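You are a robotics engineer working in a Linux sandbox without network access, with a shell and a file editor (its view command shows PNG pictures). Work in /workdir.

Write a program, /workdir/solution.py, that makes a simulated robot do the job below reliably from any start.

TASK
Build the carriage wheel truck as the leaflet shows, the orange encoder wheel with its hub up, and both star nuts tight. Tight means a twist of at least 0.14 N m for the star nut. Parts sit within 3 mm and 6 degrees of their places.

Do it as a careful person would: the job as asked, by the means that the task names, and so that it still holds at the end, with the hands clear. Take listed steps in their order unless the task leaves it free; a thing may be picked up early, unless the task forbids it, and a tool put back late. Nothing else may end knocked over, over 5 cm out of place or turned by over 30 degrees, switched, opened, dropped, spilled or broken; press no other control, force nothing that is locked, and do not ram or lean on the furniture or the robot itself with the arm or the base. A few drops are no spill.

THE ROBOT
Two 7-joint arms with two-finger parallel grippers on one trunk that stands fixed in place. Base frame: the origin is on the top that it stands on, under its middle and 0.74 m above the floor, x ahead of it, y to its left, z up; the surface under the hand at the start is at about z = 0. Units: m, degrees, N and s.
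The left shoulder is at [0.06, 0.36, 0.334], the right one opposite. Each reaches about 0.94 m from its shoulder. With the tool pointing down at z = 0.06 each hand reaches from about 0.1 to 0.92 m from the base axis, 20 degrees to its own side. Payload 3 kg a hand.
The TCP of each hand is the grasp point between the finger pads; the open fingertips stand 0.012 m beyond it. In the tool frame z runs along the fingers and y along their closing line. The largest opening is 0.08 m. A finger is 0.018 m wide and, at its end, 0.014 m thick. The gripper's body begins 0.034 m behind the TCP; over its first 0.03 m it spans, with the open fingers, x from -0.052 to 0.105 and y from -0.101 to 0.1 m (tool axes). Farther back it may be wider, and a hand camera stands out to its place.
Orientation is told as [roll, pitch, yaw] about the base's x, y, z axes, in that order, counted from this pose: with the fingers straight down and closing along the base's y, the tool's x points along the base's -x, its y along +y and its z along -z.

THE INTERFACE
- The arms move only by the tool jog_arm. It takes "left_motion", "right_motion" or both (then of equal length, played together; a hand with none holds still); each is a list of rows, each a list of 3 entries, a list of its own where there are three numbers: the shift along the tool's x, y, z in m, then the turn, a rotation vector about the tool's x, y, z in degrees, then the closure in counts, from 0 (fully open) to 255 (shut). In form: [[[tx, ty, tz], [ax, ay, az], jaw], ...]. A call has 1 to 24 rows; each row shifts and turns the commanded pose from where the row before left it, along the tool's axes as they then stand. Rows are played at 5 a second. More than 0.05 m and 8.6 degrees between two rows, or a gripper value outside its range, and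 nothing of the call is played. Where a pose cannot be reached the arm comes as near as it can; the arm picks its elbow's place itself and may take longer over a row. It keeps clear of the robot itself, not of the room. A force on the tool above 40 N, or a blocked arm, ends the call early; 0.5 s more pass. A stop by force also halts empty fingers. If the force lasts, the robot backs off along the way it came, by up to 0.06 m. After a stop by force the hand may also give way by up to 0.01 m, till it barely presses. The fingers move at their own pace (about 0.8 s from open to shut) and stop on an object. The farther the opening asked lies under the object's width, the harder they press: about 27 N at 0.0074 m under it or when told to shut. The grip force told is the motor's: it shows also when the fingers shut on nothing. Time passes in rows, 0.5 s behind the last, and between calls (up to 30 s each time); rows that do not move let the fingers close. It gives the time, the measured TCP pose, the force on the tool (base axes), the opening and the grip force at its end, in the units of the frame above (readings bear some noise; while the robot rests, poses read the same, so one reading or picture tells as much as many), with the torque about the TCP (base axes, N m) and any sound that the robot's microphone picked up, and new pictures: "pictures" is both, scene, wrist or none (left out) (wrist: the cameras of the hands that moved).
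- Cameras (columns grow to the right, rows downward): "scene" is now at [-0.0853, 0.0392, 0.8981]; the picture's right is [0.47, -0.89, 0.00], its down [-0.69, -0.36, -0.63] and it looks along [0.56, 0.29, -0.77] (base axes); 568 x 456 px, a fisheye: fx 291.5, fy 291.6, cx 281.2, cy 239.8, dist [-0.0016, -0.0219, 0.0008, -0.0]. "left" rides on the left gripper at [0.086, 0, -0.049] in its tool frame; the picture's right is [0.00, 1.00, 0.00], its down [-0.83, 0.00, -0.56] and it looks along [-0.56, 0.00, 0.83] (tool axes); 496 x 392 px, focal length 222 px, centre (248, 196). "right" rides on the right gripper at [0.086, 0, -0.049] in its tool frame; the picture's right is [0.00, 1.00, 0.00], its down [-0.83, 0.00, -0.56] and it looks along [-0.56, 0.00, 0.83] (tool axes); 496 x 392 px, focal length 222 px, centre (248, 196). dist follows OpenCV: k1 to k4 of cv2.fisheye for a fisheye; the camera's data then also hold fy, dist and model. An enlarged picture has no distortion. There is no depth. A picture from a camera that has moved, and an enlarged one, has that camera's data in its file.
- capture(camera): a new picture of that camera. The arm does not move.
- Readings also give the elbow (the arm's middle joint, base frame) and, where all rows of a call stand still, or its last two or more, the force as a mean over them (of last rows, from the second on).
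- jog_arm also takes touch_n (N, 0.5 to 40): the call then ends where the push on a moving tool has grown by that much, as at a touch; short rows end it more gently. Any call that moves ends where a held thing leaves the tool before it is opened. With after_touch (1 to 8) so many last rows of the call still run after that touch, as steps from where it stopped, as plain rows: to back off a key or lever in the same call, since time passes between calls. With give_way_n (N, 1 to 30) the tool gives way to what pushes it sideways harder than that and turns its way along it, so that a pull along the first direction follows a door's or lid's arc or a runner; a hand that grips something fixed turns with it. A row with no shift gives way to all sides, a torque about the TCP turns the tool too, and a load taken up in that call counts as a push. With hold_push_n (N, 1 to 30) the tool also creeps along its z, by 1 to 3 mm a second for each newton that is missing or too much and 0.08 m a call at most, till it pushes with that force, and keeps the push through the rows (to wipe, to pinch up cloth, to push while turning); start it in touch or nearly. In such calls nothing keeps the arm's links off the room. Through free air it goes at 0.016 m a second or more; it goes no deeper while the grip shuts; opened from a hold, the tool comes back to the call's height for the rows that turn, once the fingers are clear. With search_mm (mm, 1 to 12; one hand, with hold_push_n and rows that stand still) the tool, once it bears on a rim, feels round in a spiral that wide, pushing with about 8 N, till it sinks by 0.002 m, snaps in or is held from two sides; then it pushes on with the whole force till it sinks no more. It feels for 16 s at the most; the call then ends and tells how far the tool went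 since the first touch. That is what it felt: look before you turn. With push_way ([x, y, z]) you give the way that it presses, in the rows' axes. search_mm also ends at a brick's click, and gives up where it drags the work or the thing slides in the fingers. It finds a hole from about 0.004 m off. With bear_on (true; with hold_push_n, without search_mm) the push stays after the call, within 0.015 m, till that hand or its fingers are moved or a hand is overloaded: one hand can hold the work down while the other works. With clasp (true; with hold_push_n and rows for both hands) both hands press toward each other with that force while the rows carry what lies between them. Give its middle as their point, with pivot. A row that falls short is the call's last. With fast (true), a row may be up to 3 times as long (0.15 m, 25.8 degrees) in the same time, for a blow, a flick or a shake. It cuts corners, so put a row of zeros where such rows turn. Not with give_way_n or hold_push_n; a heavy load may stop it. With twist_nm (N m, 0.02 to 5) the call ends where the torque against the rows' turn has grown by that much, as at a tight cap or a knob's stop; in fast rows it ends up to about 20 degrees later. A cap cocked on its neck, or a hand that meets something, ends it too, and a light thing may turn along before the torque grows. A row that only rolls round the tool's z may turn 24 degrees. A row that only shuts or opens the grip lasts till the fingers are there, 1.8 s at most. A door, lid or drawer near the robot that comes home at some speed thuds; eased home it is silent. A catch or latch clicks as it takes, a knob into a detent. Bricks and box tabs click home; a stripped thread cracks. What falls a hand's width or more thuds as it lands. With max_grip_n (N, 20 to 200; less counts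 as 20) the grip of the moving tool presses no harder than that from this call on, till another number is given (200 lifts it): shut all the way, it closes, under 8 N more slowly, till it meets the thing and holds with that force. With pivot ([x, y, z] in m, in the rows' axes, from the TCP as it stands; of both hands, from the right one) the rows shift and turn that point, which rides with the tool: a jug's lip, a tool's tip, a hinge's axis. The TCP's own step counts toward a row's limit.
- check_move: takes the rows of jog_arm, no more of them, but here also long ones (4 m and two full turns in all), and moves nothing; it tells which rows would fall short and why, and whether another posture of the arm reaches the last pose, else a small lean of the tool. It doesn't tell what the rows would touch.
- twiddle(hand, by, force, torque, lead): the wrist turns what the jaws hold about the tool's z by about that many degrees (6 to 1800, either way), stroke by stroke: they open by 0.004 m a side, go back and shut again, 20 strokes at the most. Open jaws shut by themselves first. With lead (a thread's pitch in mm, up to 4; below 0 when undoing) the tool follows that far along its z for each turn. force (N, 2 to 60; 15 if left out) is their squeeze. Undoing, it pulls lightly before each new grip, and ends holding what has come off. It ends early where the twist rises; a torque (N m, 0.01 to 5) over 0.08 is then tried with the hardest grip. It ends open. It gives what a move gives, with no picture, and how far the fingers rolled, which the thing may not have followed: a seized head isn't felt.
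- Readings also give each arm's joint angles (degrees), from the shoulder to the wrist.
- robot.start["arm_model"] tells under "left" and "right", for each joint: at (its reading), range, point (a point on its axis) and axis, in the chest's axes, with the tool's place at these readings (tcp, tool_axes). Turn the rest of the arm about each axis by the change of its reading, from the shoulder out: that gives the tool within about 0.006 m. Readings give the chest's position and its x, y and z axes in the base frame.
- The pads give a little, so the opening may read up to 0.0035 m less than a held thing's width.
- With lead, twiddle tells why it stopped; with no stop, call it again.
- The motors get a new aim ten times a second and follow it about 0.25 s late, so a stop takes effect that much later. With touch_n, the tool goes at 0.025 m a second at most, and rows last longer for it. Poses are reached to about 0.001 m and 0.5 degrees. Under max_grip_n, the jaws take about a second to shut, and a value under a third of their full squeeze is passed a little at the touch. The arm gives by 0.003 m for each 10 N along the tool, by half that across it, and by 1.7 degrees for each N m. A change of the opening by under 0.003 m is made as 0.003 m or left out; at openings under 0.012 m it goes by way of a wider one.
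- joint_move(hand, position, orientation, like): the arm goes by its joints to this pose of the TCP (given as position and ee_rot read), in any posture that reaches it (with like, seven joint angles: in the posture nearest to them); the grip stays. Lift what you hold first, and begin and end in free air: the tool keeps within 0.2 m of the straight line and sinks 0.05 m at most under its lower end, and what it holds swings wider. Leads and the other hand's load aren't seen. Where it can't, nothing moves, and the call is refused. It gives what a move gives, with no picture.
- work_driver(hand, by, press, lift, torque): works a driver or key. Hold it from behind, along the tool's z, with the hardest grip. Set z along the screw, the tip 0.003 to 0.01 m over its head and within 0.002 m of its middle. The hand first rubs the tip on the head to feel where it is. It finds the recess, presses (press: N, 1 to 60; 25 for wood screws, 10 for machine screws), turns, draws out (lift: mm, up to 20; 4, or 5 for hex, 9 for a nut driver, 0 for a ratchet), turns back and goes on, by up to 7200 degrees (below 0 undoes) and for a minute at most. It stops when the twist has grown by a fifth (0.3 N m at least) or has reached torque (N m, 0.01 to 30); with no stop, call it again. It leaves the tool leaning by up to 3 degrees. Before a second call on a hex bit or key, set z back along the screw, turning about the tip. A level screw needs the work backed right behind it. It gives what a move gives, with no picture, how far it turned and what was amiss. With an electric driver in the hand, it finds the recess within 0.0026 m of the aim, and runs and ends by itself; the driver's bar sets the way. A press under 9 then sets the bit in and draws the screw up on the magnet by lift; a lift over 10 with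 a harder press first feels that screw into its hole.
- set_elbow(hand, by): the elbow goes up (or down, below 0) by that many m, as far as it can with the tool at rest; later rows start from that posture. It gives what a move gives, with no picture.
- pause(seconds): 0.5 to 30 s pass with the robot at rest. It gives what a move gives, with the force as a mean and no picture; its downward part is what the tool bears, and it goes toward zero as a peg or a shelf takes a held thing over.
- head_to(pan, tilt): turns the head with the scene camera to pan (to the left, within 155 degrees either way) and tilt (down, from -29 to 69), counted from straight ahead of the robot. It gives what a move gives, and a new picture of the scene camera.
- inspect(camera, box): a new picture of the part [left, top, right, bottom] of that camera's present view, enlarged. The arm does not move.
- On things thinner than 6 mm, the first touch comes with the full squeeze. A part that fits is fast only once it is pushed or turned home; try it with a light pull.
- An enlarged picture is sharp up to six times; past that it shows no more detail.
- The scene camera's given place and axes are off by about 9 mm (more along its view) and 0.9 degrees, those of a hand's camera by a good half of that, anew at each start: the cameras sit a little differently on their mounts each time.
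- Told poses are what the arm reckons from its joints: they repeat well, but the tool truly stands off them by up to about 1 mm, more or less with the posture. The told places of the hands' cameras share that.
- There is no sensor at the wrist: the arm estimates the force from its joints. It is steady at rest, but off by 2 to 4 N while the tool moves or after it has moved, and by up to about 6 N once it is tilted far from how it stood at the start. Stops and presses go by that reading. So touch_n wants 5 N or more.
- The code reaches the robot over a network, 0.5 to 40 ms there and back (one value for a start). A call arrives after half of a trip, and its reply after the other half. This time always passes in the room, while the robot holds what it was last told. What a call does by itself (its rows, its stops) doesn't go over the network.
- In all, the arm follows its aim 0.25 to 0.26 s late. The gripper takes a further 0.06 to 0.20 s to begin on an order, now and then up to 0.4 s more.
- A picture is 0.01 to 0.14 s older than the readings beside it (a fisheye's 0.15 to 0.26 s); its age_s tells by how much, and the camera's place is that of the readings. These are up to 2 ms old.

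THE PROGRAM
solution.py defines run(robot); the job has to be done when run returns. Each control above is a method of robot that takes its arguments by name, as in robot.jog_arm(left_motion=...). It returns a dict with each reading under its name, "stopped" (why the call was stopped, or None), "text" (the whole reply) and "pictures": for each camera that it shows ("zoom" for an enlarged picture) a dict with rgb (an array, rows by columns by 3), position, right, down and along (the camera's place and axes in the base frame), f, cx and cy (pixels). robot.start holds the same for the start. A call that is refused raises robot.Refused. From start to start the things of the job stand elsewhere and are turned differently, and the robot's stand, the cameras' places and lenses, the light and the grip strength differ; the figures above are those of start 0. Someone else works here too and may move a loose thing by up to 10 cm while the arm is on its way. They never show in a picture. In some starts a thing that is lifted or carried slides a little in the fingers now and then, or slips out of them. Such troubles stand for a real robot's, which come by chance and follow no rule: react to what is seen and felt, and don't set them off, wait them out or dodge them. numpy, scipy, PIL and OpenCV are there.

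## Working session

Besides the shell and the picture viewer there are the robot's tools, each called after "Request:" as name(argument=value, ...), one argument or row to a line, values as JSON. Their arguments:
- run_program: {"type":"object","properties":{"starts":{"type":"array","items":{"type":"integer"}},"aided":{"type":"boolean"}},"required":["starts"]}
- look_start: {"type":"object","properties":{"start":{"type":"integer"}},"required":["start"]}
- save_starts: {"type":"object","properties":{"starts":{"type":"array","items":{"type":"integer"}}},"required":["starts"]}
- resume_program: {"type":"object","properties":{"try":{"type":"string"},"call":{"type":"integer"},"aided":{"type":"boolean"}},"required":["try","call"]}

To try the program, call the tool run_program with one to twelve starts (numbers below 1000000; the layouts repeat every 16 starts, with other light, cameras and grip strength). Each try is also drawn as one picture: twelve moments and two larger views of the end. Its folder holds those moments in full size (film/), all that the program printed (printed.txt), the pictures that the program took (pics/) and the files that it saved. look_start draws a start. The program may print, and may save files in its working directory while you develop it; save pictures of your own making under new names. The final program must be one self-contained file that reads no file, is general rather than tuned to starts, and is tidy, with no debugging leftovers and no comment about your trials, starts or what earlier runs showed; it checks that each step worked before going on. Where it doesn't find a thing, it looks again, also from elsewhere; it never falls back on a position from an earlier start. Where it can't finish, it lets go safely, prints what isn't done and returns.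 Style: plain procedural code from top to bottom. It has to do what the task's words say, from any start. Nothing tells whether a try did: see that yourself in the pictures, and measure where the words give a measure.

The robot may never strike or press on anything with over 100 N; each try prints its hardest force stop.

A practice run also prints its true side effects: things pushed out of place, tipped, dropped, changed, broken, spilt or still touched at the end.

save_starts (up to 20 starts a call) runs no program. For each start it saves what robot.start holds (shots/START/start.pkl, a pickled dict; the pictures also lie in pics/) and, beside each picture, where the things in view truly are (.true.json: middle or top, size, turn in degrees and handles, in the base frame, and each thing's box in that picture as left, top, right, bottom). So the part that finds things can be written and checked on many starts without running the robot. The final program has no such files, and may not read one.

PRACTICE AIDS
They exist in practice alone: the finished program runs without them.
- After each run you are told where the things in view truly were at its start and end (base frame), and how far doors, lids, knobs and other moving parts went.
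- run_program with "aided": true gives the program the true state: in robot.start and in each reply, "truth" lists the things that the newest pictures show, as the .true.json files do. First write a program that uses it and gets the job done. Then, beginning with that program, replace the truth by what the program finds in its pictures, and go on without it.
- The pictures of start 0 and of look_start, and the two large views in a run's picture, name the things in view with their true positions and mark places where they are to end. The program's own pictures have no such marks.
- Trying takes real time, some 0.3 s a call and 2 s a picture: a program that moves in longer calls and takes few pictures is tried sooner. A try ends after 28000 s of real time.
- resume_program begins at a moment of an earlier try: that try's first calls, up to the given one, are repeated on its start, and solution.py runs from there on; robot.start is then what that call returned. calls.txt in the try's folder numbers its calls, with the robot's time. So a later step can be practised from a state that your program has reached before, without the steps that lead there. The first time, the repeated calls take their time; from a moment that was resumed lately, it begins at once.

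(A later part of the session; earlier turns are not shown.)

```bash
cd /workdir/dev; cat p8_job.py
```

```text
# ---------------------------------------------------------------- picking and placing

def grasp_height(kind, lean):
    """The TCP's height over a part's underside, with the fingertips just clear."""
    return KINDS[kind]["shelf"] + 0.002 + 0.012 * np.cos(np.radians(lean)) + 0.009 * abs(np.sin(np.radians(lean)))


def open_width(kind):
    return KINDS[kind]["width"] + 0.012


def seat_cost(hand, seat, lean):
    """How awkward it would be for a hand with this lean to put a part on."""
    place = seat_place(seat)
    yaws = yaws_at(hand, place, 180 if seat["kind"] == "bar" else None, WORLD["plate"][1])
    strains = [strain(hand, pose_of(at(place, max(place[2] + 0.017, 0.047)), yaw, lean)) for yaw in yaws]
    return min(strains + [8])


def slant(axis, yaw):
    """How far a part's axis leans the way that a tool with this yaw would."""
    return np.degrees(np.arctan2(axis @ turn([0, 0, yaw])[:, 0], axis[2]))


def aside(part):
    """A small step away from whatever a round part nearly touches, so that the fingers get past that."""
    ways = (part["place"] - obstacles(but=part)) * [1, 1, 0]
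    way = ways[np.linalg.norm(ways, axis=1) < KINDS[part["kind"]]["half"][1] + 0.013].sum(0)
    return 0.004 * way / max(np.linalg.norm(way), 1e-9) * (part["kind"] != "bar")


def grasp_pose(part, yaw, lean, offset):
    """The pose that takes a part. This lean is counted from the part's axis."""
    place = part["place"] + grasp_height(part["kind"], lean) * part["tilt"][:, 2]
    across = turn([0, 0, yaw])[:, 0]
    return pose_of(place + across * (offset @ across), yaw, lean + slant(part["tilt"][:, 2], yaw))


def grasp_options(hand, part, seat, points, least):
    """Ranked ways to take a part: above it, where it is measured, and round it. The pads lie along its axis."""
    kind, place, offset, ranked = part["kind"], part["place"], aside(part), []
    if kind == "bar":
        yaws = yaws_at(hand, place, 180, part["yaw"])
    else:
        yaws = [yaw for yaw in (*yaws_at(hand, place), *yaws_at(hand, place, 180, bearing(offset)))
                if abs(part["tilt"][:, 2] @ tool_axes(yaw)[:, 1]) < 0.12]
    for lean in (0, 15) if kind == "bar" else (0, 15, 30, 45):
        grasps = [grasp_pose(part, yaw, lean, offset) for yaw in yaws]
        options = [[raised(backed(grasp, 0.06), TRAVEL_Z + place[2]), backed(grasp, 0.06), grasp]
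                   for grasp in grasps if -8 < grasp[4] < 47]
        later = seat_cost(hand, seat, lean)
        ranked += [(cost + later, poses) for cost, poses in rank(hand, options, open_width(kind), points, least)]
    return sorted(ranked, key=first)


def lying(part):
    return pose_of(at(part["place"], 0), part["yaw"])


def carried(pose, before, after):
    """Where a pose gets to if it moves along with something."""
    spin = after[3] - before[3]
    return pose_of(after[:3] + turn([0, 0, spin]) @ (pose - before)[:3], pose[3] + spin, pose[4])


def slides():
    """The slides of the bar in its own axes, the surest first: cost, way, and where the fingertips bear on it.

    They push it from behind where the way allows that. For other ways they have to press on its top and drag it.
    """
    grid, found = np.arange(-12, 13) * 0.02, []
    for x, y, spin in [(x, y, spin) for x in grid for y in grid for spin in range(-45, 46, 15) if x or y]:
        way, cost = pose_of(turn([0, 0, spin / 2]) @ (x, y, 0), spin), 4 * np.linalg.norm((x, y, 0.002 * spin))
        found.append((cost + 2, way, 0.008 * UP))
        if x * y == 0 and abs(spin) <= 600 * abs(y):
            found.append((cost, way, -np.sign((x, y, 0)) * (0.118, 0.028, 0)))
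    return sorted(found, key=first)


def slide_opening(bar, fingers):
    """Shut fingers push an end of the bar, and open ones bear on its side or its top."""
    return 0.0 if apart(bar, fingers) > 0.1 else 0.08


def slide_goals(part, seat, points):
    """Nearby spots to which the bar can slide freely, and where a hand fits round it: cost, spot, fingers' place."""
    low, box = points[points[:, 2] < 0.03] * [1, 1, 0], kind_corners("bar", 0, np.eye(3))[None, [0, -1]]

    def room(pose):
        return gap((low - pose[:3]) @ turn([0, 0, pose[3]]), box)

    start = lying(part)
    least = min(0.012, room(start) - 0.001)
    for cost, way, fingers in slides():
        goal = carried(way, np.zeros(5), start)
        grasps = [pose_of(at(goal, 0.014), goal[3] + side) for side in (0, 180)]
        if room(goal) > 0.015 and clearance(grasps, 0.038, points) > 0.015:
            if min(room(pose) for pose in steps(start, [goal], 0.015, 8)) > least:
                moved = dict(part, place=goal[:3], yaw=goal[3])
                if any(option[0] < 4 for hand in ARMS for option in grasp_options(hand, moved, seat, points, 0.022)):
                    yield cost, goal, start[:3] + turn([0, 0, start[3]]) @ fingers


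def slide_options(part, seat):
    """For each hand, ranked ways to slide the bar: above it, above the fingers' place, down there, and the end."""
    points, start, rankings = obstacles(but=part), lying(part), {hand: [] for hand in ARMS}
    for _, (extra, goal, fingers) in zip(range(40), slide_goals(part, seat, points)):
        for hand in ARMS:
            downs = [pose_of(fingers + grasp_height("bar", lean) * UP, yaw, lean)
                     for lean in (-15, 0, 15) for yaw in yaws_at(hand, start, 180, start[3] + 90)]
            options = [[pose_of(at(start, TRAVEL_Z), *down[3:]), raised(down), down, carried(down, start, goal)]
                       for down in downs]
            ranked = rank(hand, options, slide_opening(start, fingers), points, 0.005)
            rankings[hand] += [(cost + extra, poses) for cost, poses in ranked]
    return rankings


def slide_bar(robot, part, seat):
    """Slides the bar out of a place that is too narrow for the hand. Tells whether it tried."""
    hand, poses = send_best_hand(robot, slide_options(part, seat), 0.08)
    if not hand:
        return False
    settle(robot)
    arm, planned = ARMS[hand], lying(part)
    if not see_again(robot, hand, part):
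        return True
    seen = pose_of(at(part["place"], 0), planned[3] + wrap(part["yaw"] - planned[3], 180))
    _, above, down, end = (carried(pose, planned, seen) for pose in poses)
    opening, on_top = slide_opening(seen, down), apart(seen, down) < 0.01
    if apart(down, poses[2]) < 0.015 and rank(hand, [[above, down, end]], opening, obstacles(but=part)):
        set_jaws(robot, hand, opening)
        move(robot, hand, above, raised(down, down[2] + 0.012))
        touched = not shift(robot, hand, -(0.018 if on_top else 0.012) * UP, touch_n=7)
        if touched == on_top:
            if on_top:
                shift(robot, hand, -0.006 * UP)
            path = steps(arm["pose"], [raised(end, arm["pose"][2])], max(0.004, apart(end, down) / 22), 3)
            jog(robot, hand, rows_through(hand, path), touch_n=20)
            slid = carried(seen, down, arm["pose"])
            part.update(place=at(slid, 0), yaw=slid[3])
        shift(robot, hand, 0.012 * UP)
        rise(robot, hand, raised(arm["pose"]))
    return True


def topple(robot, part, axis):
    """Lays a part flat that stands on its rim, by a push of the shut fingertips near its top."""
    place, shape, offset, points = part["place"], KINDS[part["kind"]], aside(part), obstacles(but=part)
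    radius, half, rankings = shape["half"][0], shape["height"] / 2, {hand: [] for hand in ARMS}
    for way in (-axis, axis):
        crowded = np.hypot(*(points - place - (half + radius) * way)[:, :2].T).min() < radius
        extra = 10 * crowded + 5 * (part["kind"] == "nut" and way @ axis > 0)
        behind = place + offset - (half + 0.019) * way + (1.4 * radius + 0.0012) * UP
        for hand in ARMS:
            starts = [pose_of(behind + grasp_height("spacer", lean) * UP, yaw, lean) for lean in (0, 15, 30, 45)
                      for phase in (0, 90) for yaw in yaws_at(hand, place, 180, bearing(way) + phase)]
            options = [[raised(start), start, start + pose_of((half + 0.023) * way, 0)] for start in starts]
            rankings[hand] += [(cost + extra, poses) for cost, poses in rank(hand, options, 0.0, points, 0.001)]
    hand, poses = send_best_hand(robot, rankings, 0.0)
    if hand:
        move(robot, hand, raised(poses[1], poses[1][2] + 0.012))
        for goal in poses[1:]:
            shift(robot, hand, goal[:3] - ARMS[hand]["place"], touch_n=9)
        rise(robot, hand, raised(poses[2]))
        forget(part)
        look_down(robot, hand, place)


def turn_over(robot, part, height, axis):
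    """Takes a part that lies face down by its rim, swings it upwards, and stands it on a free spot to fall over."""
    place, radius, points = part["place"], KINDS[part["kind"]]["half"][0], obstacles(but=part)

    def skew(yaw):
        return abs(axis @ tool_axes(yaw)[:, 1])

    def swing(pose):
        """How far from upright the best swing from a grasp leaves the part, and the lean at which it ends."""
        return min((abs(wrap(slant(axis, pose[3]) + end - pose[4])), end) for end in (-27, 50))

    rankings = {}
    for hand in ARMS:
        yaws = (*yaws_at(hand, place), *yaws_at(hand, place, 180, bearing(axis)))
        grasps = [pose_of(place + max(height, grasp_height("spacer", lean)) * UP, yaw, lean)
                  for lean in (-27, -15, 0, 15, 30, 45, 50) for yaw in yaws if skew(yaw) < 0.4]
        options = [[raised(backed(grasp, 0.04)), backed(grasp, 0.04), grasp] for grasp in grasps]
        rankings[hand] = [(cost + swing(poses[2])[0] / 3 + 20 * skew(poses[2][3]), poses)
                          for cost, poses in rank(hand, options, 2 * radius + 0.012, points)]
    hand, poses = send_best_hand(robot, rankings, 2 * radius + 0.012)
    if hand:
        move(robot, hand, poses[1])
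        if not shift(robot, hand, poses[2][:3] - ARMS[hand]["place"], touch_n=9):
            raise Trouble(f"the fingers did not get round the {part['kind']}")
        grip(robot, hand, part["kind"], 200)
        forget(part)
        axes = tool_axes(0, swing(poses[2])[1]).T
        ARMS[hand]["held"] = dict(kind=part["kind"], place=axes @ UP * -(radius + 0.003), axes=axes)
        rise(robot, hand, raised(poses[2]))
        look_down(robot, hand, put_down(robot, hand))


def study(robot, part):
    """Finds how a part lies that may have fallen. One that is overturned is set upright, and a false one forgotten."""
    hand = min(ARMS, key=lambda hand: 0.2 * ARMS[hand]["parked"] - SIDE[hand] * part["place"][1])
    use(robot, hand)
    part["studied"] = True
    if not go_above(robot, hand, part["place"], [(0.15, 0), (0.15, 15), (0.22, 30), (0.3, 30)]):
        return
    view = hand_view(robot, hand, kind_corners(part["kind"], part["place"], part_axes(part)), 20)
    share, place, axes, perched = max(upright_fits(view, part), key=first)
    rival, middle, axis = max(overturned_fits(view, part), key=first, default=(0, None, None))
    if max(share, rival) < 0.35:
        forget(part)
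    elif rival > share:
        part["place"] = at(middle, part["place"][2])
        if axis[2] > -0.3 and part["kind"] != "encoder":
            topple(robot, part, axis)
        else:
            turn_over(robot, part, middle[2] - part["place"][2], axis)
    elif share > 0.55:
        move_part(part, place, axes)
        part["perched"] = perched


def find_kind(robot, kind):
    """The loose parts of a kind, which are looked for if none is known, and studied if one has been dropped."""
    def known():
        for _ in range(10):
            doubtful = [part for part in likely_parts(kind) if kind in WORLD["dropped"] and not part["studied"]]
            if doubtful:
                study(robot, doubtful[0])
        return likely_parts(kind)

    if not known():
        survey(robot)
    look_about(robot, known)
    return known()


def go_over_part(robot, seat):
    """Takes a hand over a part for this seat. Returns the hand, the part and the poses that take it.

    A part that has fallen onto the plate goes first, before anything covers it. Where no part
    is in reach, the hand may go a little nearer to the leaflet the next time.
    """
    kind = seat["kind"]
    for _ in range(3):
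        choices = []
        for part in find_kind(robot, kind):
            least = 0.012 if kind == "bar" and part["place"][2] < 0.003 else 0.002
            for hand in ARMS:
                ranked = grasp_options(hand, part, seat, obstacles(but=part), least)
                if ranked:
                    cost = ranked[0][0] + 0.3 * ARMS[hand]["parked"] - 20 * (part["place"][2] > 0.005)
                    choices.append((cost, hand, part, ranked))
        for _, hand, part, ranked in sorted(choices, key=first):
            use(robot, hand)
            set_jaws(robot, hand, open_width(kind))
            if WORLD["measured_by"] != hand:
                see_plate(robot, hand)
            poses = go_to_best(robot, hand, ranked)
            if poses:
                return hand, part, poses
        if kind != "bar" or not likely_parts(kind) or not slide_bar(robot, likely_parts(kind)[0], seat):
            break
    WORLD["loose"] = [part for part in WORLD["loose"] if part["kind"] != kind]
    WORLD["leeway"] = min(WORLD["leeway"] + 0.005, 0.015)
    raise Trouble(f"no {kind} was found in reach")


def find_grasp(robot, seat):
    """Measures a part from above. Returns the hand, the part, and the yaw and the lean with which to take it."""
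    kind = seat["kind"]
    for _ in range(4):
        hand, part, (_, _, planned) = go_over_part(robot, seat)
        yaw, lean = planned[3], planned[4] - slant(part["tilt"][:, 2], planned[3])
        settle(robot)
        if not see_again(robot, hand, part):
            shun(hand, planned)
            continue
        if kind == "bar":
            yaw += wrap(part["yaw"] - yaw, 180)
        grasp = grasp_pose(part, yaw, lean, aside(part))
        if np.linalg.norm(grasp[:3] - planned[:3]) < 0.025:
            if rank(hand, [[backed(grasp, 0.06), grasp]], open_width(kind), obstacles(but=part)):
                return hand, part, yaw, lean
    WORLD["dropped"].add(kind)
    raise Trouble(f"no {kind} lay upright where it had been seen")


def pick(robot, seat):
    """Picks up a part for this seat. Returns the hand that holds it."""
    hand, part, yaw, lean = find_grasp(robot, seat)
    arm, kind, offset = ARMS[hand], seat["kind"], aside(part)
    grasp = grasp_pose(part, yaw, lean, offset)
    move(robot, hand, backed(grasp, 0.06), backed(grasp, 0.035))
    settle(robot)
    if not see_part(robot, hand, part, 0.003):
        raise Trouble(f"the {kind} is no longer there")
    grasp[:3] = grasp_pose(part, yaw, lean, offset)[:3]
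    aim(robot, hand, np.zeros(3), backed(grasp, 0.035)[:3], 0.0006)
    shift(robot, hand, grasp[:3] - arm["place"], touch_n=9)
    if arm["place"][2] > grasp[2] + 0.003:
        raise Trouble(f"the fingers did not get round the {kind}")
    gripped = grip(robot, hand, kind, 200)
< truncated lines 307-331 >
...ce, 180 if seat["kind"] == "bar" else None, WORLD["plate"][1] - skew):
        down = holding_pose(held, place + 0.003 * UP, yaw)
        options.append([raised(down), raised(down, max(down[2], STUD_TOP - 0.029))])
    return rank(hand, options, ARMS[hand]["opening"] + 0.006, obstacles())


def underside(hand):
    arm = ARMS[hand]
    return arm["place"] + arm["axes"] @ arm["held"]["place"]


def hover(robot, hand, place, yaw):
    """Holds the part upright and still at a place, however it has come to sit in the fingers."""
    held = ARMS[hand]["held"]
    for attempt in range(4):
        before = held["place"], upright_lean(held)
        settle(robot)
        if not see_held(robot, hand):
            break
        if attempt and np.linalg.norm(held["place"] - before[0]) < 0.002 and abs(upright_lean(held) - before[1]) < 2:
            return
        if held["kind"] == "bar":
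            yaw += wrap(WORLD["plate"][1] - bearing(tool_axes(yaw, upright_lean(held)) @ held["axes"][:, 0]), 180)
        move(robot, hand, holding_pose(held, place, yaw))
    raise Trouble(f"the {held['kind']} has slid too far in the fingers")


def lower(robot, hand, z, step=0.004):
    """Lowers the tool to a height, with light pushes for as long as they get it farther."""
    arm, before = ARMS[hand], np.inf
    while z + 0.001 < arm["place"][2] < before - 0.0007:
        before = arm["place"][2]
        shift(robot, hand, (z - before) * UP, step, touch_n=10)


def goes_on(robot, hand, tip, bottom):
    """Lowers the held part from just over a stud's tip: a nut onto the thread, others on down to a height.

    Tells whether it has gone on. One that meets the tip stops short or tips in the fingers.
    """
    arm, held = ARMS[hand], ARMS[hand]["held"]
    lean, start, is_nut = upright_lean(held), arm["place"][2], held["kind"] == "nut"
    lower(robot, hand, start - 0.010, 0.002)
    settle(robot)
    if not see_held(robot, hand) or underside(hand)[2] > tip[2] - 0.004:
        return False
    if abs(upright_lean(held) - lean) > (3 if is_nut else 9):
        return False
    if not is_nut:
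        lower(robot, hand, bottom)
    return is_nut or arm["place"][2] < start - 0.016


def thread_on(robot, hand, seat, wary):
    """Brings the held part down over its stud. Where it meets the tip, it tries beside that spot.

    wary: first make sure that the plate has not been moved.
    """
    arm, held = ARMS[hand], ARMS[hand]["held"]
    poses = go_to_best(robot, hand, seat_options(hand, seat))
    if not poses:
        raise Trouble("the stud is out of reach with this grip")
    tip = seat_place(dict(seat, z=PIN_TOP if seat["kind"] == "encoder" else STUD_TOP))
    for offset in ((0, 0), (-1, 0), (1, 0), (-0.5, 1), (0.5, -1), (0.5, 1), (-0.5, -1), (-2, 0), (2, 0)):
        hover(robot, hand, tip + 0.008 * UP, poses[0][3])
        if wary and not plate_stays(robot, hand):
            return False
        if seat["kind"] == "bar":
            level_bar(robot, hand)
        aim(robot, hand, held["place"], tip + turn([0, 0, poses[0][3]]) @ (0.0014 * at(offset, 2)), 0.0003)
        clear = arm["place"][2] + 0.005
        if goes_on(robot, hand, tip, poses[1][2]):
            return True
        shift(robot, hand, (clear - arm["place"][2]) * UP)
    return False


def level_bar(robot, hand):
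    """Turns the held bar level and along the plate by small corrections."""
    arm = ARMS[hand]
    for _ in range(5):
        along = arm["axes"] @ arm["held"]["axes"][:, 0]
        miss = wrap(WORLD["plate"][1] - bearing(along), 180) * UP + np.degrees(along[2]) * np.cross(UP, along)
        if abs(miss[2]) < 0.2 and np.hypot(*miss[:2]) < 0.6:
            break
        jog(robot, hand, [[[0, 0, 0], (0.7 * np.clip(miss, -4, 4) @ arm["axes"]).tolist(), arm["jaw"]]])
        settle(robot)


def let_go(robot, hand):
    """Opens the fingers a little and rises."""
    arm = ARMS[hand]
    arm["held"] = None
    set_jaws(robot, hand, arm["opening"] + 0.0095)
    rise(robot, hand, raised(arm["pose"]))


def put_on(robot, hand, seat):
    """Puts the held part on its stud."""
    for attempt in range(3):
        before = seat_place(seat)
        if attempt:
            see_plate(robot, hand)
        if thread_on(robot, hand, seat, attempt == 0 or apart(before, seat_place(seat)) > 0.004):
            let_go(robot, hand)
            seat["filled"] = True
            return
        rise(robot, hand, raised(ARMS[hand]["pose"]))
    raise Trouble(f"the {seat['kind']} does not go on")


def put_down(robot, hand):
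    """Stands the held part on a free spot of the table. Returns that spot."""
    arm, held, points = ARMS[hand], ARMS[hand]["held"], obstacles()
    size = KINDS[held["kind"]]["half"][0]
    spots = [np.array([x, y, 0]) for x in np.arange(0.15, 0.5, 0.03) for y in np.arange(-0.3, 0.31, 0.03)]
    spots.sort(key=lambda spot: apart(spot, (0.33, 0.05 * SIDE[hand])) * 0.25
               - min(0.08, np.hypot(*(points[:, :2] - spot[:2]).T).min() - size))
    for spot in spots[:12]:
        options = [holding_pose(held, spot, yaw) for yaw in yaws_at(hand, spot)]
        options = [[raised(pose), pose] for pose in options if clearance([pose], 0.08, points, held) > 0.008]
        poses = go_to_best(robot, hand, rank(hand, options, arm["opening"] + 0.012, points))
        if poses:
            move(robot, hand, raised(poses[1], poses[1][2] + 0.02))
            shift(robot, hand, -0.026 * UP, touch_n=7)
            WORLD["loose"].append(new_part(held["kind"], spot, bearing(arm["axes"] @ held["axes"][:, 0]), 2.0))
            let_go(robot, hand)
            return spot
    raise Trouble("there is no free spot")


def recover(robot):
    """After trouble: nothing in the fingers, and the hands above everything and free to move."""
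    settle(robot)
    WORLD["measured_by"] = None
    for hand, arm in ARMS.items():
        if not arm["parked"]:
            held = arm["held"]
            if held and (is_empty(hand) or underside(hand)[2] < support(underside(hand)) + 0.004):
                WORLD["lost"], arm["held"] = (hand, arm["place"]), None
                WORLD["dropped"].add(held["kind"])
                set_jaws(robot, hand, max(open_width(held["kind"]), arm["opening"] + 0.012))
            if arm["place"][2] < TRAVEL_Z - 0.005:
                rise(robot, hand, raised(backed(arm["pose"], 0.06 * (arm["place"][2] < 0.04))))
            unfold(robot, hand)
            if arm["held"]:
                put_down(robot, hand)


def find_lost(robot, seat):
    """Looks for a part that has left the fingers: on its stud, round about, and over the whole table."""
    (hand, spot), kind = WORLD["lost"], seat["kind"]
    WORLD["lost"] = None
    use(robot, hand)
    if apart(spot, seat_place(seat)) < 0.03 and see_seat(robot, hand, seat) is not None:
        seat["filled"] = True
        return
    for _ in range(2):
        look_down(robot, hand, spot)
        if len(likely_parts(kind)) == wanted(kind):
            return
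    survey(robot)


def seat_height(robot, hand, seat):
    """How far above its seat a part is. One that two looks do not show on its stud counts as lost."""
    for _ in range(2):
        height = see_seat(robot, hand, seat)
        if height is not None:
            return height
        shun(hand, ARMS[hand]["pose"])
    seat["filled"], WORLD["lost"] = False, (hand, seat_place(seat))
    WORLD["dropped"].add(seat["kind"])
    raise Trouble(f"the {seat['kind']} is not on its stud")


# ---------------------------------------------------------------- the nuts
# The wrist's torque reading is too rough to tell 0.14 N m, so the grip sets the twist: at NUT_GRIP the
# pads slip over the star's points at over twice that. A nut that no longer follows the fingers is tight.

NUT_GRIP = 26


def turning_options(hand, seat):
    """Ranked ways to turn a nut: above it, and round it at the start and the end of a stroke.

    A stroke is an odd number of half points, so a picture tells whether the star has followed it.
    """
    place, points, ranked = seat_place(seat), obstacles(), []
    for lean in (0, 15, 30):
        starts = [pose_of(place + grasp_height("nut", lean) * UP, yaw, lean) for yaw in yaws_at(hand, place)]
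        for stroke in (2.5 * STAR, 1.5 * STAR, 0.5 * STAR):
            options = [[raised(start), start, start - pose_of((0, 0, 0), stroke)] for start in starts]
            ranked += [(cost + 150 / stroke, poses) for cost, poses in rank(hand, options, open_width("nut"), points)]
    return sorted(ranked, key=first)


def go_over_nut(robot, seat):
    """Takes a hand over a nut. Returns the hand, the nut's height over its seat, and the poses that turn it."""
    costs = {hand: min([cost for cost, _ in turning_options(hand, seat)] + [99]) for hand in ARMS}
    for hand in sorted(ARMS, key=lambda hand: costs[hand] + 0.3 * ARMS[hand]["parked"]):
        use(robot, hand)
        set_jaws(robot, hand, open_width("nut"))
        height = seat_height(robot, hand, seat)
        poses = go_to_best(robot, hand, turning_options(hand, seat))
        if poses:
            return hand, height, poses
    raise Trouble("the nut is out of reach")


def turn_nut(robot, hand, stroke):
    """One clockwise stroke, which follows the thread down."""
    arm = ARMS[hand]
    if not grip(robot, hand, "nut", NUT_GRIP):
        set_jaws(robot, hand, open_width("nut"))
        raise Trouble("the nut is not between the fingers")
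    count = int(np.ceil(stroke / 8.5))
    step = -UP @ arm["axes"] * stroke / count
    turned = jog(robot, hand, [[(step / 360 * PITCH).tolist(), step.tolist(), arm["jaw"]]] * count)
    set_jaws(robot, hand, open_width("nut"))
    if not turned:
        raise Trouble("a stroke was stopped")


def tighten(robot, seat):
    """Runs a nut down its stud until it is tight. Returns the hand that did it."""
    hand, height, (_, start, end) = go_over_nut(robot, seat)
    stroke = start[3] - end[3]
    move(robot, hand, raised(start, start[2] + height + 0.02))
    settle(robot)
    aim(robot, hand, np.zeros(3), start[:3] + (height + 0.018) * UP, 0.0004)
    if not shift(robot, hand, -0.018 * UP, touch_n=9):
        raise Trouble("the fingers did not get round the nut")
    yaw = None
    for _ in range(int((height / PITCH + 3) * 360 / stroke)):
        settle(robot)
        aim(robot, hand, np.zeros(3), start[:3] + height * UP, 0.001)
        nut = new_part("nut", seat_place(seat) + height * UP, 0.0, 1.0)
        if not see_part(robot, hand, nut, 0.003):
            raise Trouble("the nut is not seen in the middle of the fingers")
        if yaw is not None and abs(wrap(nut["yaw"] - yaw, STAR)) < 6:
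            rise(robot, hand, raised(ARMS[hand]["pose"]))
            return hand
        turn_nut(robot, hand, stroke)
        yaw, height = nut["yaw"], max(0.0, height - stroke / 360 * PITCH)
        move(robot, hand, raised(start, start[2] + height))
    raise Trouble("the nut does not get tight")


# ---------------------------------------------------------------- the job

def set_up(robot):
    """What is known at the outset: the arms, and the seats in the leaflet's order."""
    for hand in SIDE:
        ARMS[hand] = dict(jaw=0, held=None, parked=False, calibrated=False, shunned=np.zeros((0, 5)),
                          mount=(CAMERA_PLACE, CAMERA_AXES), lens=robot.start["pictures"][hand])
    layers = [("spacer", 0.014), ("wheel", 0.024), ("spacer", 0.042)]
    seats = [(kind, stud, z) for kind, z in layers for stud in (-1, 1)]
    seats += [("encoder", 0, 0.026), ("bar", 0, 0.052), ("nut", -1, 0.062), ("nut", 1, 0.062)]
    WORLD.update(plate=None, measured_by=None, leaflet=None, leeway=0.0, head_error=np.zeros(3),
                 loose=[], lost=None, dropped=set(),
                 seats=[dict(kind=kind, stud=stud, z=z, filled=False, done=False) for kind, stud, z in seats])
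    note(robot.start)


def clear_view(robot):
    """Takes the arms from where they start to their sides of the table."""
    for hand in sorted(ARMS, key=lambda hand: -SIDE[hand] * ARMS[hand]["place"][1]):
        high = raised(ARMS[hand]["pose"], 0.4)
        move(robot, hand, high, pose_of((min(high[0], 0.5), *high[1:3]), *high[3:]), park_pose(hand))
        ARMS[hand]["parked"] = True


def find_things(robot):
    """Finds the plate and the parts, and corrects the head camera's findings by the plate."""
    WORLD["plate"] = None
    survey(robot)
    by_head = WORLD["plate"]
    look_about(robot, lambda: WORLD["plate"])
    if WORLD["plate"] is None:
        raise Trouble("the plate was not found")
    hand = "left" if WORLD["plate"][0][1] > 0 else "right"
    use(robot, hand)
    see_plate(robot, hand)
    if by_head and apart(WORLD["plate"][0], by_head[0]) < 0.04:
        error = WORLD["head_error"] = at(WORLD["plate"][0] - by_head[0], 0.0)
        WORLD["leaflet"] = WORLD["leaflet"] and (WORLD["leaflet"][0] + error, WORLD["leaflet"][1])
        for part in WORLD["loose"]:
            part["place"] = part["place"] + error


def fill(robot, seat):
    """Puts one part in its place, and makes sure that it is down."""
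    if WORLD["lost"]:
        find_lost(robot, seat)
    if not seat["filled"]:
        put_on(robot, pick(robot, seat), seat)
    hand = tighten(robot, seat) if seat["kind"] == "nut" else min(ARMS, key=lambda hand: ARMS[hand]["parked"])
    if seat_height(robot, hand, seat) > (0.002 if seat["kind"] == "nut" else 0.005):
        raise Trouble(f"the {seat['kind']} is not down")
    seat["done"], WORLD["leeway"] = True, 0.0


def withdraw(robot):
    """Leaves the hands empty and clear of the work."""
    recover(robot)
    for hand in ARMS:
        park(robot, hand)


def release(robot):
    """The last resort: lowers what a hand holds until it touches, and lets go of it there."""
    for hand, arm in ARMS.items():
        if arm["held"]:
            kind, arm["held"] = arm["held"]["kind"], None
            lower(robot, hand, 0.015)
            set_jaws(robot, hand, open_width(kind))
            shift(robot, hand, 0.09 * UP)


def persist(robot, step, *arguments):
    """Does a step, clearing up and trying anew after trouble of any kind. Tells whether it was done."""
    for attempt in range(16):
        try:
            if attempt:
                recover(robot)
            step(robot, *arguments)
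            return True
        except Exception as trouble:
            print(f"Trouble: {trouble}.")
            for hand, arm in ARMS.items():
                shun(hand, arm["pose"])
    return False


def run(robot):
    set_up(robot)
    if persist(robot, clear_view) and persist(robot, find_things):
        for seat in WORLD["seats"]:
            if not persist(robot, fill, seat):
                break
    if not persist(robot, withdraw):
        persist(robot, release)
    missing = [seat["kind"] for seat in WORLD["seats"] if not seat["done"]]
    print("Not done: " + ", ".join(missing) + "." if missing else "The truck is built and both star nuts are tight.")
```

```bash
cd /workdir/runs/051_start133; ls; sed -n 270,350p calls.txt | cut -c1-170; ls pics | tr '\n' ' ' | sed 's/[0-9a-z_]*\.json //g' | cut -c1-3000
```

```text
calls.txt
film
film.png
pics
printed.txt
solution.py
270 253.2 s inspect
271 253.2 s capture
272 253.9 s jog_arm
273 254.9 s pause
274 255.7 s jog_arm
275 256.7 s pause
276 257.4 s jog_arm
277 258.4 s pause
278 259.1 s jog_arm
279 260.1 s pause
280 260.8 s jog_arm
281 261.8 s pause
282 263.3 s jog_arm
283 264.3 s pause
284 264.3 s inspect
285 266.3 s jog_arm
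286 267.2 s jog_arm
287 267.2 s check_move
288 268.3 s jog_arm
289 268.3 s check_move
290 270.6 s jog_arm
291 271.6 s pause
292 271.6 s inspect
293 271.7 s inspect
294 271.9 s check_move
295 277.2 s jog_arm
296 278.2 s pause
297 278.2 s inspect
298 278.3 s inspect
299 279.4 s pause
300 279.4 s check_move
301 279.5 s check_move
302 280.5 s jog_arm
303 281.5 s pause
304 281.5 s inspect
305 281.6 s inspect
306 281.8 s check_move
307 285.1 s jog_arm
308 286.1 s pause
309 286.1 s capture
310 286.1 s inspect
311 287.6 s check_move
312 289.1 s jog_arm
313 290.1 s pause
314 290.1 s capture
315 290.1 s inspect
316 291.4 s check_move
317 292.8 s jog_arm
318 296.3 s jog_arm
319 297.4 s head_to
320 297.4 s inspect
321 297.4 s inspect
322 297.4 s inspect
323 297.4 s inspect
324 297.4 s inspect
325 297.5 s inspect
326 305.6 s jog_arm
327 305.7 s check_move
328 307.2 s jog_arm
329 308.2 s pause
330 308.2 s inspect
331 310.9 s jog_arm
332 310.9 s check_move
333 314.4 s jog_arm
334 315.5 s pause
335 315.5 s capture
336 315.8 s inspect
337 317.1 s jog_arm
338 317.8 s jog_arm
339 318.9 s pause
340 318.9 s inspect
341 319.6 s jog_arm
342 320.6 s pause
343 322.9 s jog_arm
344 324.0 s jog_arm
345 325.0 s pause
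346 325.1 s inspect
347 325.1 s check_move
348 325.8 s jog_arm
349 327.6 s jog_arm
350 327.7 s check_move
000_left.png 000_right.png 000_scene.png 008_scene.png 009_zoom.png 010_zoom.png 011_zoom.png 012_zoom.png 013_zoom.png 014_zoom.png 019_zoom.png 020_zoom.png 021_zoom.png 026_zoom.png 030_zoom.png 036_right.png 037_zoom.png 042_zoom.png 051_zoom.png 059_zoom.png 062_zoom.png 063_right.png 071_zoom.png 081_zoom.png 082_zoom.png 088_right.png 089_zoom.png 093_zoom.png 1002_scene.png 1003_zoom.png 1004_zoom.png 1005_zoom.png 1006_zoom.png 1007_zoom.png 1008_zoom.png 100_zoom.png 1013_left.png 1014_zoom.png 1022_right.png 1023_zoom.png 1027_right.png 1028_zoom.png 1036_left.png 1037_zoom.png 1042_left.png 1043_zoom.png 1047_zoom.png 1051_zoom.png 1059_right.png 1060_zoom.png 1066_scene.png 1067_zoom.png 1068_zoom.png 1069_zoom.png 1070_zoom.png 1071_zoom.png 1072_zoom.png 1077_left.png 1078_zoom.png 1086_right.png 1087_zoom.png 108_zoom.png 1094_right.png 1095_zoom.png 1103_left.png 1104_zoom.png 1108_left.png 1109_zoom.png 1113_zoom.png 1118_zoom.png 111_zoom.png 1126_right.png 1127_zoom.png 112_right.png 1133_scene.png 1134_zoom.png 1135_zoom.png 1136_zoom.png 1137_zoom.png 1138_zoom.png 1139_zoom.png 1144_left.png 1145_zoom.png 1153_right.png 1154_zoom.png 1158_right.png 1159_zoom.png 1167_left.png 1168_zoom.png 1172_left.png 1173_zoom.png 1178_zoom.png 1182_zoom.png 1195_right.png 1196_zoom.png 1202_scene.png 1203_zoom.png 1204_zoom.png 1205_zoom.png 1206_zoom.png 1207_zoom.png 1208_zoom.png 1213_left.png 1214_zoom.png 1222_right.png 1223_zoom.png 1227_right.png 1228_zoom.png 1236_left.png 1237_zoom.png 1241_left.png 1242_zoom.png 1246_zoom.png 1250_zoom.png 1256_zoom.png 125_zoom.png 1261_left.png 1262_zoom.png 1266_scene.png 1267_zoom.png 1268_zoom.png 1269_zoom.png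 1270_zoom.png 1271_zoom.png 1272_zoom.png 1277_left.png 1278_zoom.png 1282_zoom.png 1287_left.png 1288_zoom.png 1292_scene.png 1293_zoom.png 1294_zoom.png 1295_zoom.png 1296_zoom.png 1297_zoom.png 1298_zoom.png 1303_zoom.png 1307_left.png 1308_zoom.png 1316_right.png 1317_zoom.png 1321_right.png 1322_zoom.png 1330_left.png 1331_zoom.png 1336_left.png 1337_zoom.png 1341_zoom.png 1345_zoom.png 1354_right.png 1355_zoom.png 135_zoom.png 1361_scene.png 1362_zoom.png 1363_zoom.png 1364_zoom.png 1365_zoom.png 1366_zoom.png 1367_zoom.png 136_zoom.png 1372_zoom.png 1376_left.png 1377_zoom.png 1385_right.png 1386_zoom.png 1390_right.png 1391_zoom.png 1399_left.png 1400_zoom.png 1404_left.png 1405_zoom.png 1409_zoom.png 1416_zoom.png 1423_left.png 1424_zoom.png 1429_scene.png 1430_zoom.png 1431_zoom.png 1432_zoom.png 1433_zoom.png 1434_zoom.png 1435_zoom.png 1440_zoom.png 1444_left.png 1445_zoom.png 1449_zoom.png 144_zoom.png 1455_left.png 1456_zoom.png 145_zoom.png 1460_scene.png 1461_zoom.png 1462_zoom.png 1463_zoom.png 1464_zoom.png 1465_zoom.png 1466_zoom.png 146_zoom.png 1471_zoom.png 1475_left.png 1476_zoom.png 1484_right.png 1485_zoom.png 1492_right.png 1493_zoom.png 1502_left.png 1503_zoom.png 1507_left.png 1508_zoom.png 1516_right.png 1517_zoom.png 1523_scene.png 1524_zoom.png 1525_z
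```

```bash
cd /workdir/dev; cat p1_head.py p2_geom.py p3_fit.py p3m_models.py
```

```text
"""Builds the carriage wheel truck.

The head camera finds the parts. The hand cameras, calibrated on their own finger
pads, measure each part on the table and again in the grip, and measure the plate
just before a part goes onto a stud. Lengths are in m, angles in degrees.
"""
import cv2
import numpy as np
from scipy.ndimage import gaussian_filter1d
from scipy.spatial.transform import Rotation

# ---------------------------------------------------------------- geometry

UP = np.array([0.0, 0.0, 1.0])
TOOL_DOWN = np.diag([-1.0, 1.0, -1.0])


def turn(vector):
    """Rotation matrix of a rotation vector in degrees."""
    return cv2.Rodrigues(np.radians(np.asarray(vector, float)))[0]


def turn_vector(matrix):
    return Rotation.from_matrix(matrix).as_rotvec(degrees=True)


def tool_axes(yaw, lean=0.0):
    """Tool pointing down; a lean raises its camera side."""
    return turn([0, 0, yaw]) @ turn([0, lean, 0]) @ TOOL_DOWN


def bearing(v):
    return np.degrees(np.arctan2(v[1], v[0]))


def wrap(angle, period=360.0):
    return (angle + period / 2) % period - period / 2


def at(xy, z):
    return np.array([xy[0], xy[1], z])


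def apart(a, b):
    """Distance as seen from above."""
    return np.hypot(a[0] - b[0], a[1] - b[1])


def box_corners(half_x, half_y, z0, z1):
    return np.array([[a * half_x, b * half_y, z] for a in (-1, 1) for b in (-1, 1) for z in (z0, z1)])


def project(view, points):
    """Pixels of points in a view: a picture with its camera's place and axes."""
    d = (np.asarray(points, float) - view["place"]) @ view["axes"]
    if "dist" in view:
        r = np.maximum(np.hypot(d[..., 0], d[..., 1]), 1e-9)
        angle = np.arctan2(r, d[..., 2])
        scale = angle * (1 + sum(k * angle ** (2 * i + 2) for i, k in enumerate(view["dist"]))) / r
    else:
        scale = 1 / np.maximum(d[..., 2], 1e-3)
    return np.stack([view["cx"] + view["f"] * d[..., 0] * scale, view["cy"] + view["f"] * d[..., 1] * scale], -1)


def inside(view, pixels, margin):
    height, width = view["rgb"].shape[:2]
    return ((pixels > margin) & (pixels < np.array([width, height]) - margin)).all(-1)


# ---------------------------------------------------------------- fitting edge models to pictures
# A model is a list of edges. An edge has sample points, its direction there, the way in which
# its colour channel falls off, and the channel's name ("any" is a step in lightness either way).

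def channel(rgb, name):
    """A colour channel, measured against the brightness round about."""
    r, g, b = np.moveaxis(rgb.astype(np.float32), -1, 0)
    light = (r + g + b) / 3
    value = {"green": (g - r) / 2, "warm": (r - b) / 2, "dark": -light}.get(name, light)
    return value / (cv2.GaussianBlur(light, (0, 0), 20) + 12)


def line_edge(a, b, outward, colour, count):
    a, b = np.array(a, float), np.array(b, float)
    points = a + np.linspace(0, 1, count)[:, None] * (b - a)
    return points, np.tile(b - a, (count, 1)), np.tile(np.array(outward, float), (count, 1)), colour


def arc_edge(radius, z, colour, start=0.0, span=360.0, count=40, centre=(0.0, 0.0)):
    angle = np.radians(start + span * (np.arange(count) + 0.5) / count)
    out = np.stack([np.cos(angle), np.sin(angle), 0 * angle], 1)
    return at(centre, z) + radius * out, np.cross(UP, out), out, colour


def rim_edge(eye, radius, z, chamfer, colour, span=150.0, count=36):
    """The outline of a chamfered cylinder: the far side of its top, or at z = 0 the near side of its foot."""
    way = 1 if z > 0 else -1
    points, tangents, out, _ = arc_edge(radius, z, colour, bearing(-way * eye) - span / 2, span, count)
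    facing = ((eye - points) * (out + way * UP)).sum(1) > 0
    return points - chamfer * np.where((facing == (way > 0))[:, None], way * UP, out), tangents, out, colour


def strongest_step(image, pixels, normals, reach, either_way):
    """Offset and size of the steepest fall of an image along each normal."""
    s = np.arange(-reach - 3, reach + 3.01, 0.5)
    along = normals[:, ::-1] * [-1, 1]
    profile = 0
    for k in range(-2, 3):
        grid = ((pixels + k * along - 0.5)[:, None] + s[:, None] * normals[:, None]).astype(np.float32)
        profile = profile + cv2.remap(image, grid[..., 0], grid[..., 1], cv2.INTER_LINEAR,
                                      borderMode=cv2.BORDER_REPLICATE) / 5
    fall = -gaussian_filter1d(profile, 1.6, axis=1, order=1)
    fall = np.abs(fall) if either_way else fall
    i = fall[:, 6:-6].argmax(1) + 6
    a, b, c = (fall[np.arange(len(i)), i + k] for k in (-1, 0, 1))
    offset = s[i] + 0.5 * np.clip(0.5 * (a - c) / np.minimum(a - 2 * b + c, -1e-9), -1, 1)
    return offset, 2 * b * ((b >= a) & (b >= c))


def drawn_edges(view, model, place, axes):
    """Each edge of a placed model in a view: its visible points, their pixels and normals, its channel."""
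    for points, tangents, outward, colour in model((view["place"] - place) @ axes):
        world = points @ axes.T + place
        pixels = project(view, world)
        tangent = project(view, world + 1e-3 * tangents @ axes.T) - pixels
        normals = tangent[:, ::-1] * [1, -1] / np.linalg.norm(tangent, axis=1, keepdims=True).clip(1e-12)
        normals *= np.sign(((project(view, world + 1e-5 * outward @ axes.T) - pixels) * normals).sum(1))[:, None]
        seen = inside(view, pixels, 5) & ~hidden_by_fingers(view, world)
        if seen.any():
            if colour not in view:
                view[colour] = channel(view["rgb"], colour)
            yield points[seen], pixels[seen], normals[seen], colour


def match_edges(view, model, place, axes, reach):
    """Pairs a placed model's points with edge pixels. Also tells how many points were sought."""
    found, sought = [(np.zeros((0, 3)), np.zeros((0, 2)), np.zeros((0, 2)))], 0
    for points, pixels, normals, colour in drawn_edges(view, model, place, axes):
        offset, size = strongest_step(view[colour], pixels, normals, reach, colour == "any")
        hits = pixels + offset[:, None] * normals
        good = (size > 0.02) & inside(view, hits, 4)
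        found.append((points[good], hits[good], normals[good]))
        sought += len(points)
    return [np.vstack(column) for column in zip(*found)], sought


def edge_share(view, model, place, axes):
    """The share of a placed model's points that lie on an edge."""
    (points, hits, normals), sought = match_edges(view, model, place, axes, 3)
    misfit = ((project(view, points @ axes.T + place) - hits) * normals).sum(1)
    return (np.abs(misfit) < 1.5).sum() / max(20, sought)


def hidden_by_fingers(view, points):
    """Which points lie behind the fingers of the hand that carries the camera."""
    hidden = np.zeros(len(points), bool)
    if "tool" in view:
        place, axes, opening = view["tool"]
        eye = (view["place"] - place) @ axes
        rays = (points - place) @ axes - eye
        for x in (0.0095, 0.003, -0.003, -0.0095):
            t = (x - eye[0]) / np.minimum(rays[:, 0], -1e-6)
            y, z = np.abs(eye[1] + t * rays[:, 1]) - opening / 2, eye[2] + t * rays[:, 2]
            splay = np.maximum(0, -0.006 - z)
            hidden |= (t < 1) & (z < 0.0125) & (y > -0.0006 + 0.6 * splay) & (y < 0.016 + splay)
    return hidden


def fit_pose(sights, place, axes, spread, reaches, centre=(0, 0, 0)):
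    """Fits a rigid pose to edges in (view, model) pairs.

    spread: how far the start may be off, as a shift (m) and a turn about centre (degrees).
    reaches: the search widths in pixels, round by round.
    Returns the place, the axes and the share of the model's points that lie on an edge.
    """
    spread = np.array(spread, float)
    pivot = place + axes @ centre

    def pose(x):
        rotation = turn(x[3:] * spread[3:])
        return pivot + rotation @ (place - pivot) + x[:3] * spread[:3], rotation @ axes

    def misfit(x):
        p, a = pose(x)
        return np.concatenate([((project(view, points @ a.T + p) - hits) * normals).sum(1)
                               for (view, _), ((points, hits, normals), _) in zip(sights, pairs)])

    x = np.zeros(6)
    for reach in reaches:
        pairs = [match_edges(view, model, *pose(x), reach) for view, model in sights]
        for scale in np.maximum(0.6, reach * np.array([0.4, 0.2, 0.1, 0.1])):
            r = misfit(x)
            slopes = np.stack([(misfit(x + 1e-3 * e) - r) / 1e-3 for e in np.eye(6)], 1)
            weight = 0.25 / (scale ** 2 + r ** 2)
            x = x - np.linalg.solve(slopes.T @ (slopes * weight[:, None]) + np.eye(6), slopes.T @ (weight * r) + x)
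    share = (np.abs(misfit(x)) < 1.5).sum() / max(20, sum(sought for _, sought in pairs))
    return (*pose(x), share)


def slide_onto_edges(view, model, poses, reach):
    """Shifts each of some trial poses across a view. Returns the one with the most of the model on edges."""
    shifts = np.stack(np.meshgrid(*[np.arange(-reach, reach + 1, 2)] * 2), -1).reshape(-1, 2)
    height, width = view["rgb"].shape[:2]
    slopes, best = {}, (-np.inf, *poses[0])
    for place, axes in poses:
        score = np.zeros(len(shifts))
        for _, pixels, normals, colour in drawn_edges(view, model, place, axes):
            if colour not in slopes:
                slopes[colour] = np.dstack(np.gradient(cv2.GaussianBlur(view[colour], (0, 0), 1.5))[::-1])
            u, v = np.moveaxis((pixels + shifts[:, None]).astype(int), -1, 0)
            fall = -(slopes[colour][v.clip(0, height - 1), u.clip(0, width - 1)] * normals).sum(-1)
            score += np.tanh((np.abs(fall) if colour == "any" else fall) / 0.05).sum(1)
        if score.max() > best[0]:
            depth = (place - view["place"]) @ view["axes"][:, 2]
            best = score.max(), place + view["axes"][:, :2] @ shifts[score.argmax()] * depth / view["f"], axes
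    return best[1:]


# ---------------------------------------------------------------- the things' shapes
# Each model gives the edges that an eye sees. A thing's origin is the middle of its underside.

def pad_model(opening):
    """The black finger pads, in the tool frame."""
    edges = []
    for side in (-1, 1):
        y = side * (opening / 2 + np.array([0.0015, 0.0065, 0.00812, 0.00945]))
        edges += [line_edge((0.0092, y[3], -0.004), (0.0092, y[3], 0.008), (0, side, 0), "dark", 12),
                  line_edge((0.00694, y[0], 0.01123), (0.00694, y[1], 0.01123), UP, "dark", 8),
                  line_edge((-0.00766, y[0], -0.006), (-0.00766, y[1], -0.006), -UP, "dark", 8),
                  line_edge((-0.007, y[2], -0.006), (0.005, y[2], -0.006), (0, side, 0), "dark", 12)]
    return lambda eye: edges


def plate_model(ends=True, sides=True, rough=False):
    """The plate's top edges. A side face that is in view mirrors the table, so its edge is only a rough one."""
    faces = [((1, 0, 0), 0.11985, 0.036, 24)] * ends + [((0, 1, 0), 0.03985, 0.116, 48)] * sides

    def model(eye):
        edges = []
        for out, half, run, count in faces:
            for normal in (np.array(out), -np.array(out)):
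                if rough or eye @ normal < half:
                    middle, along = normal * half + 0.0125 * UP, np.cross(UP, normal) * run
                    edges.append(line_edge(middle - along, middle + along, normal, "green", count))
        return edges
    return model


def spacer_model(eye):
    """The outline and, from high up, the top's near rims, since the side may only mirror what it stands on."""
    near, slope = bearing(eye), (eye[2] - 0.01) / np.hypot(*eye[:2])
    edges = [rim_edge(eye, 0.009, z, 0.00058, "warm") for z in ((0.01, 0.0) if slope < 3 else (0.01,))]
    if slope > 1.3:
        points, tangents, outward, _ = arc_edge(0.00525, 0.01, "warm", near - 75, 150, 24)
        edges += [(points, tangents, -outward, "warm"), arc_edge(0.009, 0.00942, "warm", near - 50, 100, 18)]
    return edges


def wheel_model(eye):
    return [arc_edge(0.0097, 0.018, "dark"), arc_edge(0.007, 0.018, "light", count=30),
            rim_edge(eye, 0.026, 0.018, 0.0009, "any", 170), rim_edge(eye, 0.026, 0.0, 0.0009, "any", 130, 26)]


def encoder_model(eye):
    """The hole, the black tyre where it shows, and the orange outline as it is from below, from above or aslant."""
    near, slope = bearing(eye), (eye[2] - 0.025) / np.hypot(*eye[:2])

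    def tyre(inner_z, outer_z):
        return [arc_edge(0.01846, inner_z, "warm", near - 70, 140, 36),
                arc_edge(0.0195, outer_z, "dark", near - 70, 140, 30)]

    if eye[2] < 0:
        return tyre(0.0039, 0.0064) + [arc_edge(0.0035, 0.0003, "dark", count=24),
                                       arc_edge(0.0182, 0.0002, "warm", near + 105, 150, 30)]
    edges = [arc_edge(0.0035, 0.0243, "dark", count=24)]
    if slope > 5:
        return edges + [arc_edge(0.01846, 0.0106, "warm", count=60)]
    edges += tyre(0.0072, 0.0047)
    if slope > 1.3:
        return edges + [rim_edge(eye, 0.01846, 0.0111, 0.0005, "warm", 150, 30)]
    return edges + [rim_edge(eye, 0.01846, 0.0, 0.0005, "warm", 100, 24),
                    rim_edge(eye, 0.008, 0.025, 0.0005, "warm", 120, 20)]


def bar_model(eye):
    edges = [arc_edge(radius, 0.01, "any", count=20, centre=(x, 0))
             for x, radius in ((-0.08, 0.0047), (0, 0.0037), (0.08, 0.0047))]
    return edges + [line_edge((-0.094, y, 0.01), (0.094, y, 0.01), (0, y, 0), "any", 30) for y in (-0.013, 0.013)]


def nut_model(eye):
    """The hole, from below also the collar, and the seven-pointed star: each flank where it stands out the most."""
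    edges = [arc_edge(0.0043, 0.016, "dark", count=30)]
    if eye[2] < 0:
        edges = [arc_edge(0.00515, 0.0, "dark", count=30), arc_edge(0.0092, 0.001, "light", count=30)]
    levels = ((0.0159, 0.01325, 0.0043), (0.01617, 0.0137, 0.01515), (0.01535, 0.01295, 0.016))
    for tip in np.arange(7) * STAR:
        for valley in (tip - STAR / 2, tip + STAR / 2):
            a, b = turn([0, 0, tip])[:, 0], turn([0, 0, valley])[:, 0]
            if abs(eye[2]) > 4 * np.hypot(*eye[:2]) or not 55 < abs(wrap(bearing(a + b) - bearing(eye))) < 105:
                p, q = max(((at(outer * a, z), at(inner * b, z)) for outer, inner, z in levels),
                           key=lambda ends: (sum(ends) / 2 - eye) @ (a + b) / abs(ends[0][2] - eye[2]))
                edges.append(line_edge(0.85 * p + 0.15 * q, 0.15 * p + 0.85 * q, a + b, "dark", 6))
    return edges


def outline_model(kind):
    """The rough outline of a round part from any side."""
    drums, colour = KINDS[kind]["drums"], KINDS[kind]["colour"]

    def model(eye):
        edges, near = [], bearing(eye)
        for radius, low, high in drums:
            half = np.degrees(np.arccos(radius / max(radius, np.hypot(*eye[:2]))))
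            for z, way in ((low, -1), (high, 1)):
                start, span = (near + half, 360 - 2 * half) if way * (eye[2] - z) > 0 else (near - half, 2 * half)
                points, tangents, out, _ = arc_edge(radius, z, colour, start, span, int(span * radius * 15))
                edges.append((points, tangents, out + way * UP))
            for out in (turn([0, 0, near + side])[:, 0] for side in (-half, half) if half):
                edges.append(line_edge(radius * out + low * UP, radius * out + high * UP, out, colour, 8)[:3])
        points, tangents, outward = (np.vstack(column) for column in zip(*edges))
        rays = points + np.linspace(-0.2, 0.2, 81)[:, None, None] * (points - eye)
        r, z = np.hypot(rays[..., 0], rays[..., 1]), rays[..., 2]
        within = [(r < radius - 0.0005) & (z > low + 0.0003) & (z < high - 0.0003) for radius, low, high in drums]
        free = ~np.any(within, (0, 1))
        return [(points[free], tangents[free], outward[free], colour)]
    return model


# half: half the length and width. width: where it is gripped. shelf: the fingertips stay above this.
# drums: radius, low and high end of its round pieces. rests: the tilts at which it may come to rest after a fall.
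KINDS = {
    "spacer": dict(half=(0.009, 0.009), height=0.010, width=0.018, shelf=0.0, model=spacer_model,
                   drums=[(0.009, 0.0, 0.01)], colour="warm", rests=(90,)),
    "wheel": dict(half=(0.026, 0.026), height=0.018, width=0.052, shelf=0.0, model=wheel_model,
                  drums=[(0.0257, 0.0, 0.018)], colour="any", rests=(90,)),
    "encoder": dict(half=(0.0196, 0.0196), height=0.025, width=0.016, shelf=0.011, model=encoder_model,
                    drums=[(0.0184, 0.0, 0.011), (0.008, 0.011, 0.025)], colour="warm", rests=(90, 127, 180)),
    "bar": dict(half=(0.098, 0.013), height=0.010, width=0.026, shelf=0.0, model=bar_model, rests=()),
    "nut": dict(half=(0.016, 0.016), height=0.016, width=0.032, shelf=0.003, model=nut_model,
                drums=[(0.015, 0.0035, 0.016), (0.0095, 0.0, 0.0035)], colour="dark", rests=(90, 180)),
}
PLATE_TOP, STUD_TOP, PIN_TOP, STUD_OFFSET, PITCH, STAR = 0.014, 0.076, 0.060, 0.08, 0.00125, 360 / 7


def kind_corners(kind, place, axes):
    return box_corners(*KINDS[kind]["half"], 0, KINDS[kind]["height"]) @ axes.T + place


def new_part(kind, place, yaw, score):
    """studied: it is known how it lies. perched: it lies on top of something, or leans on it."""
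    return dict(kind=kind, place=place, yaw=yaw, tilt=np.eye(3), score=score, studied=False, perched=False)


def part_axes(part):
    return part["tilt"] @ turn([0, 0, part["yaw"]])
```

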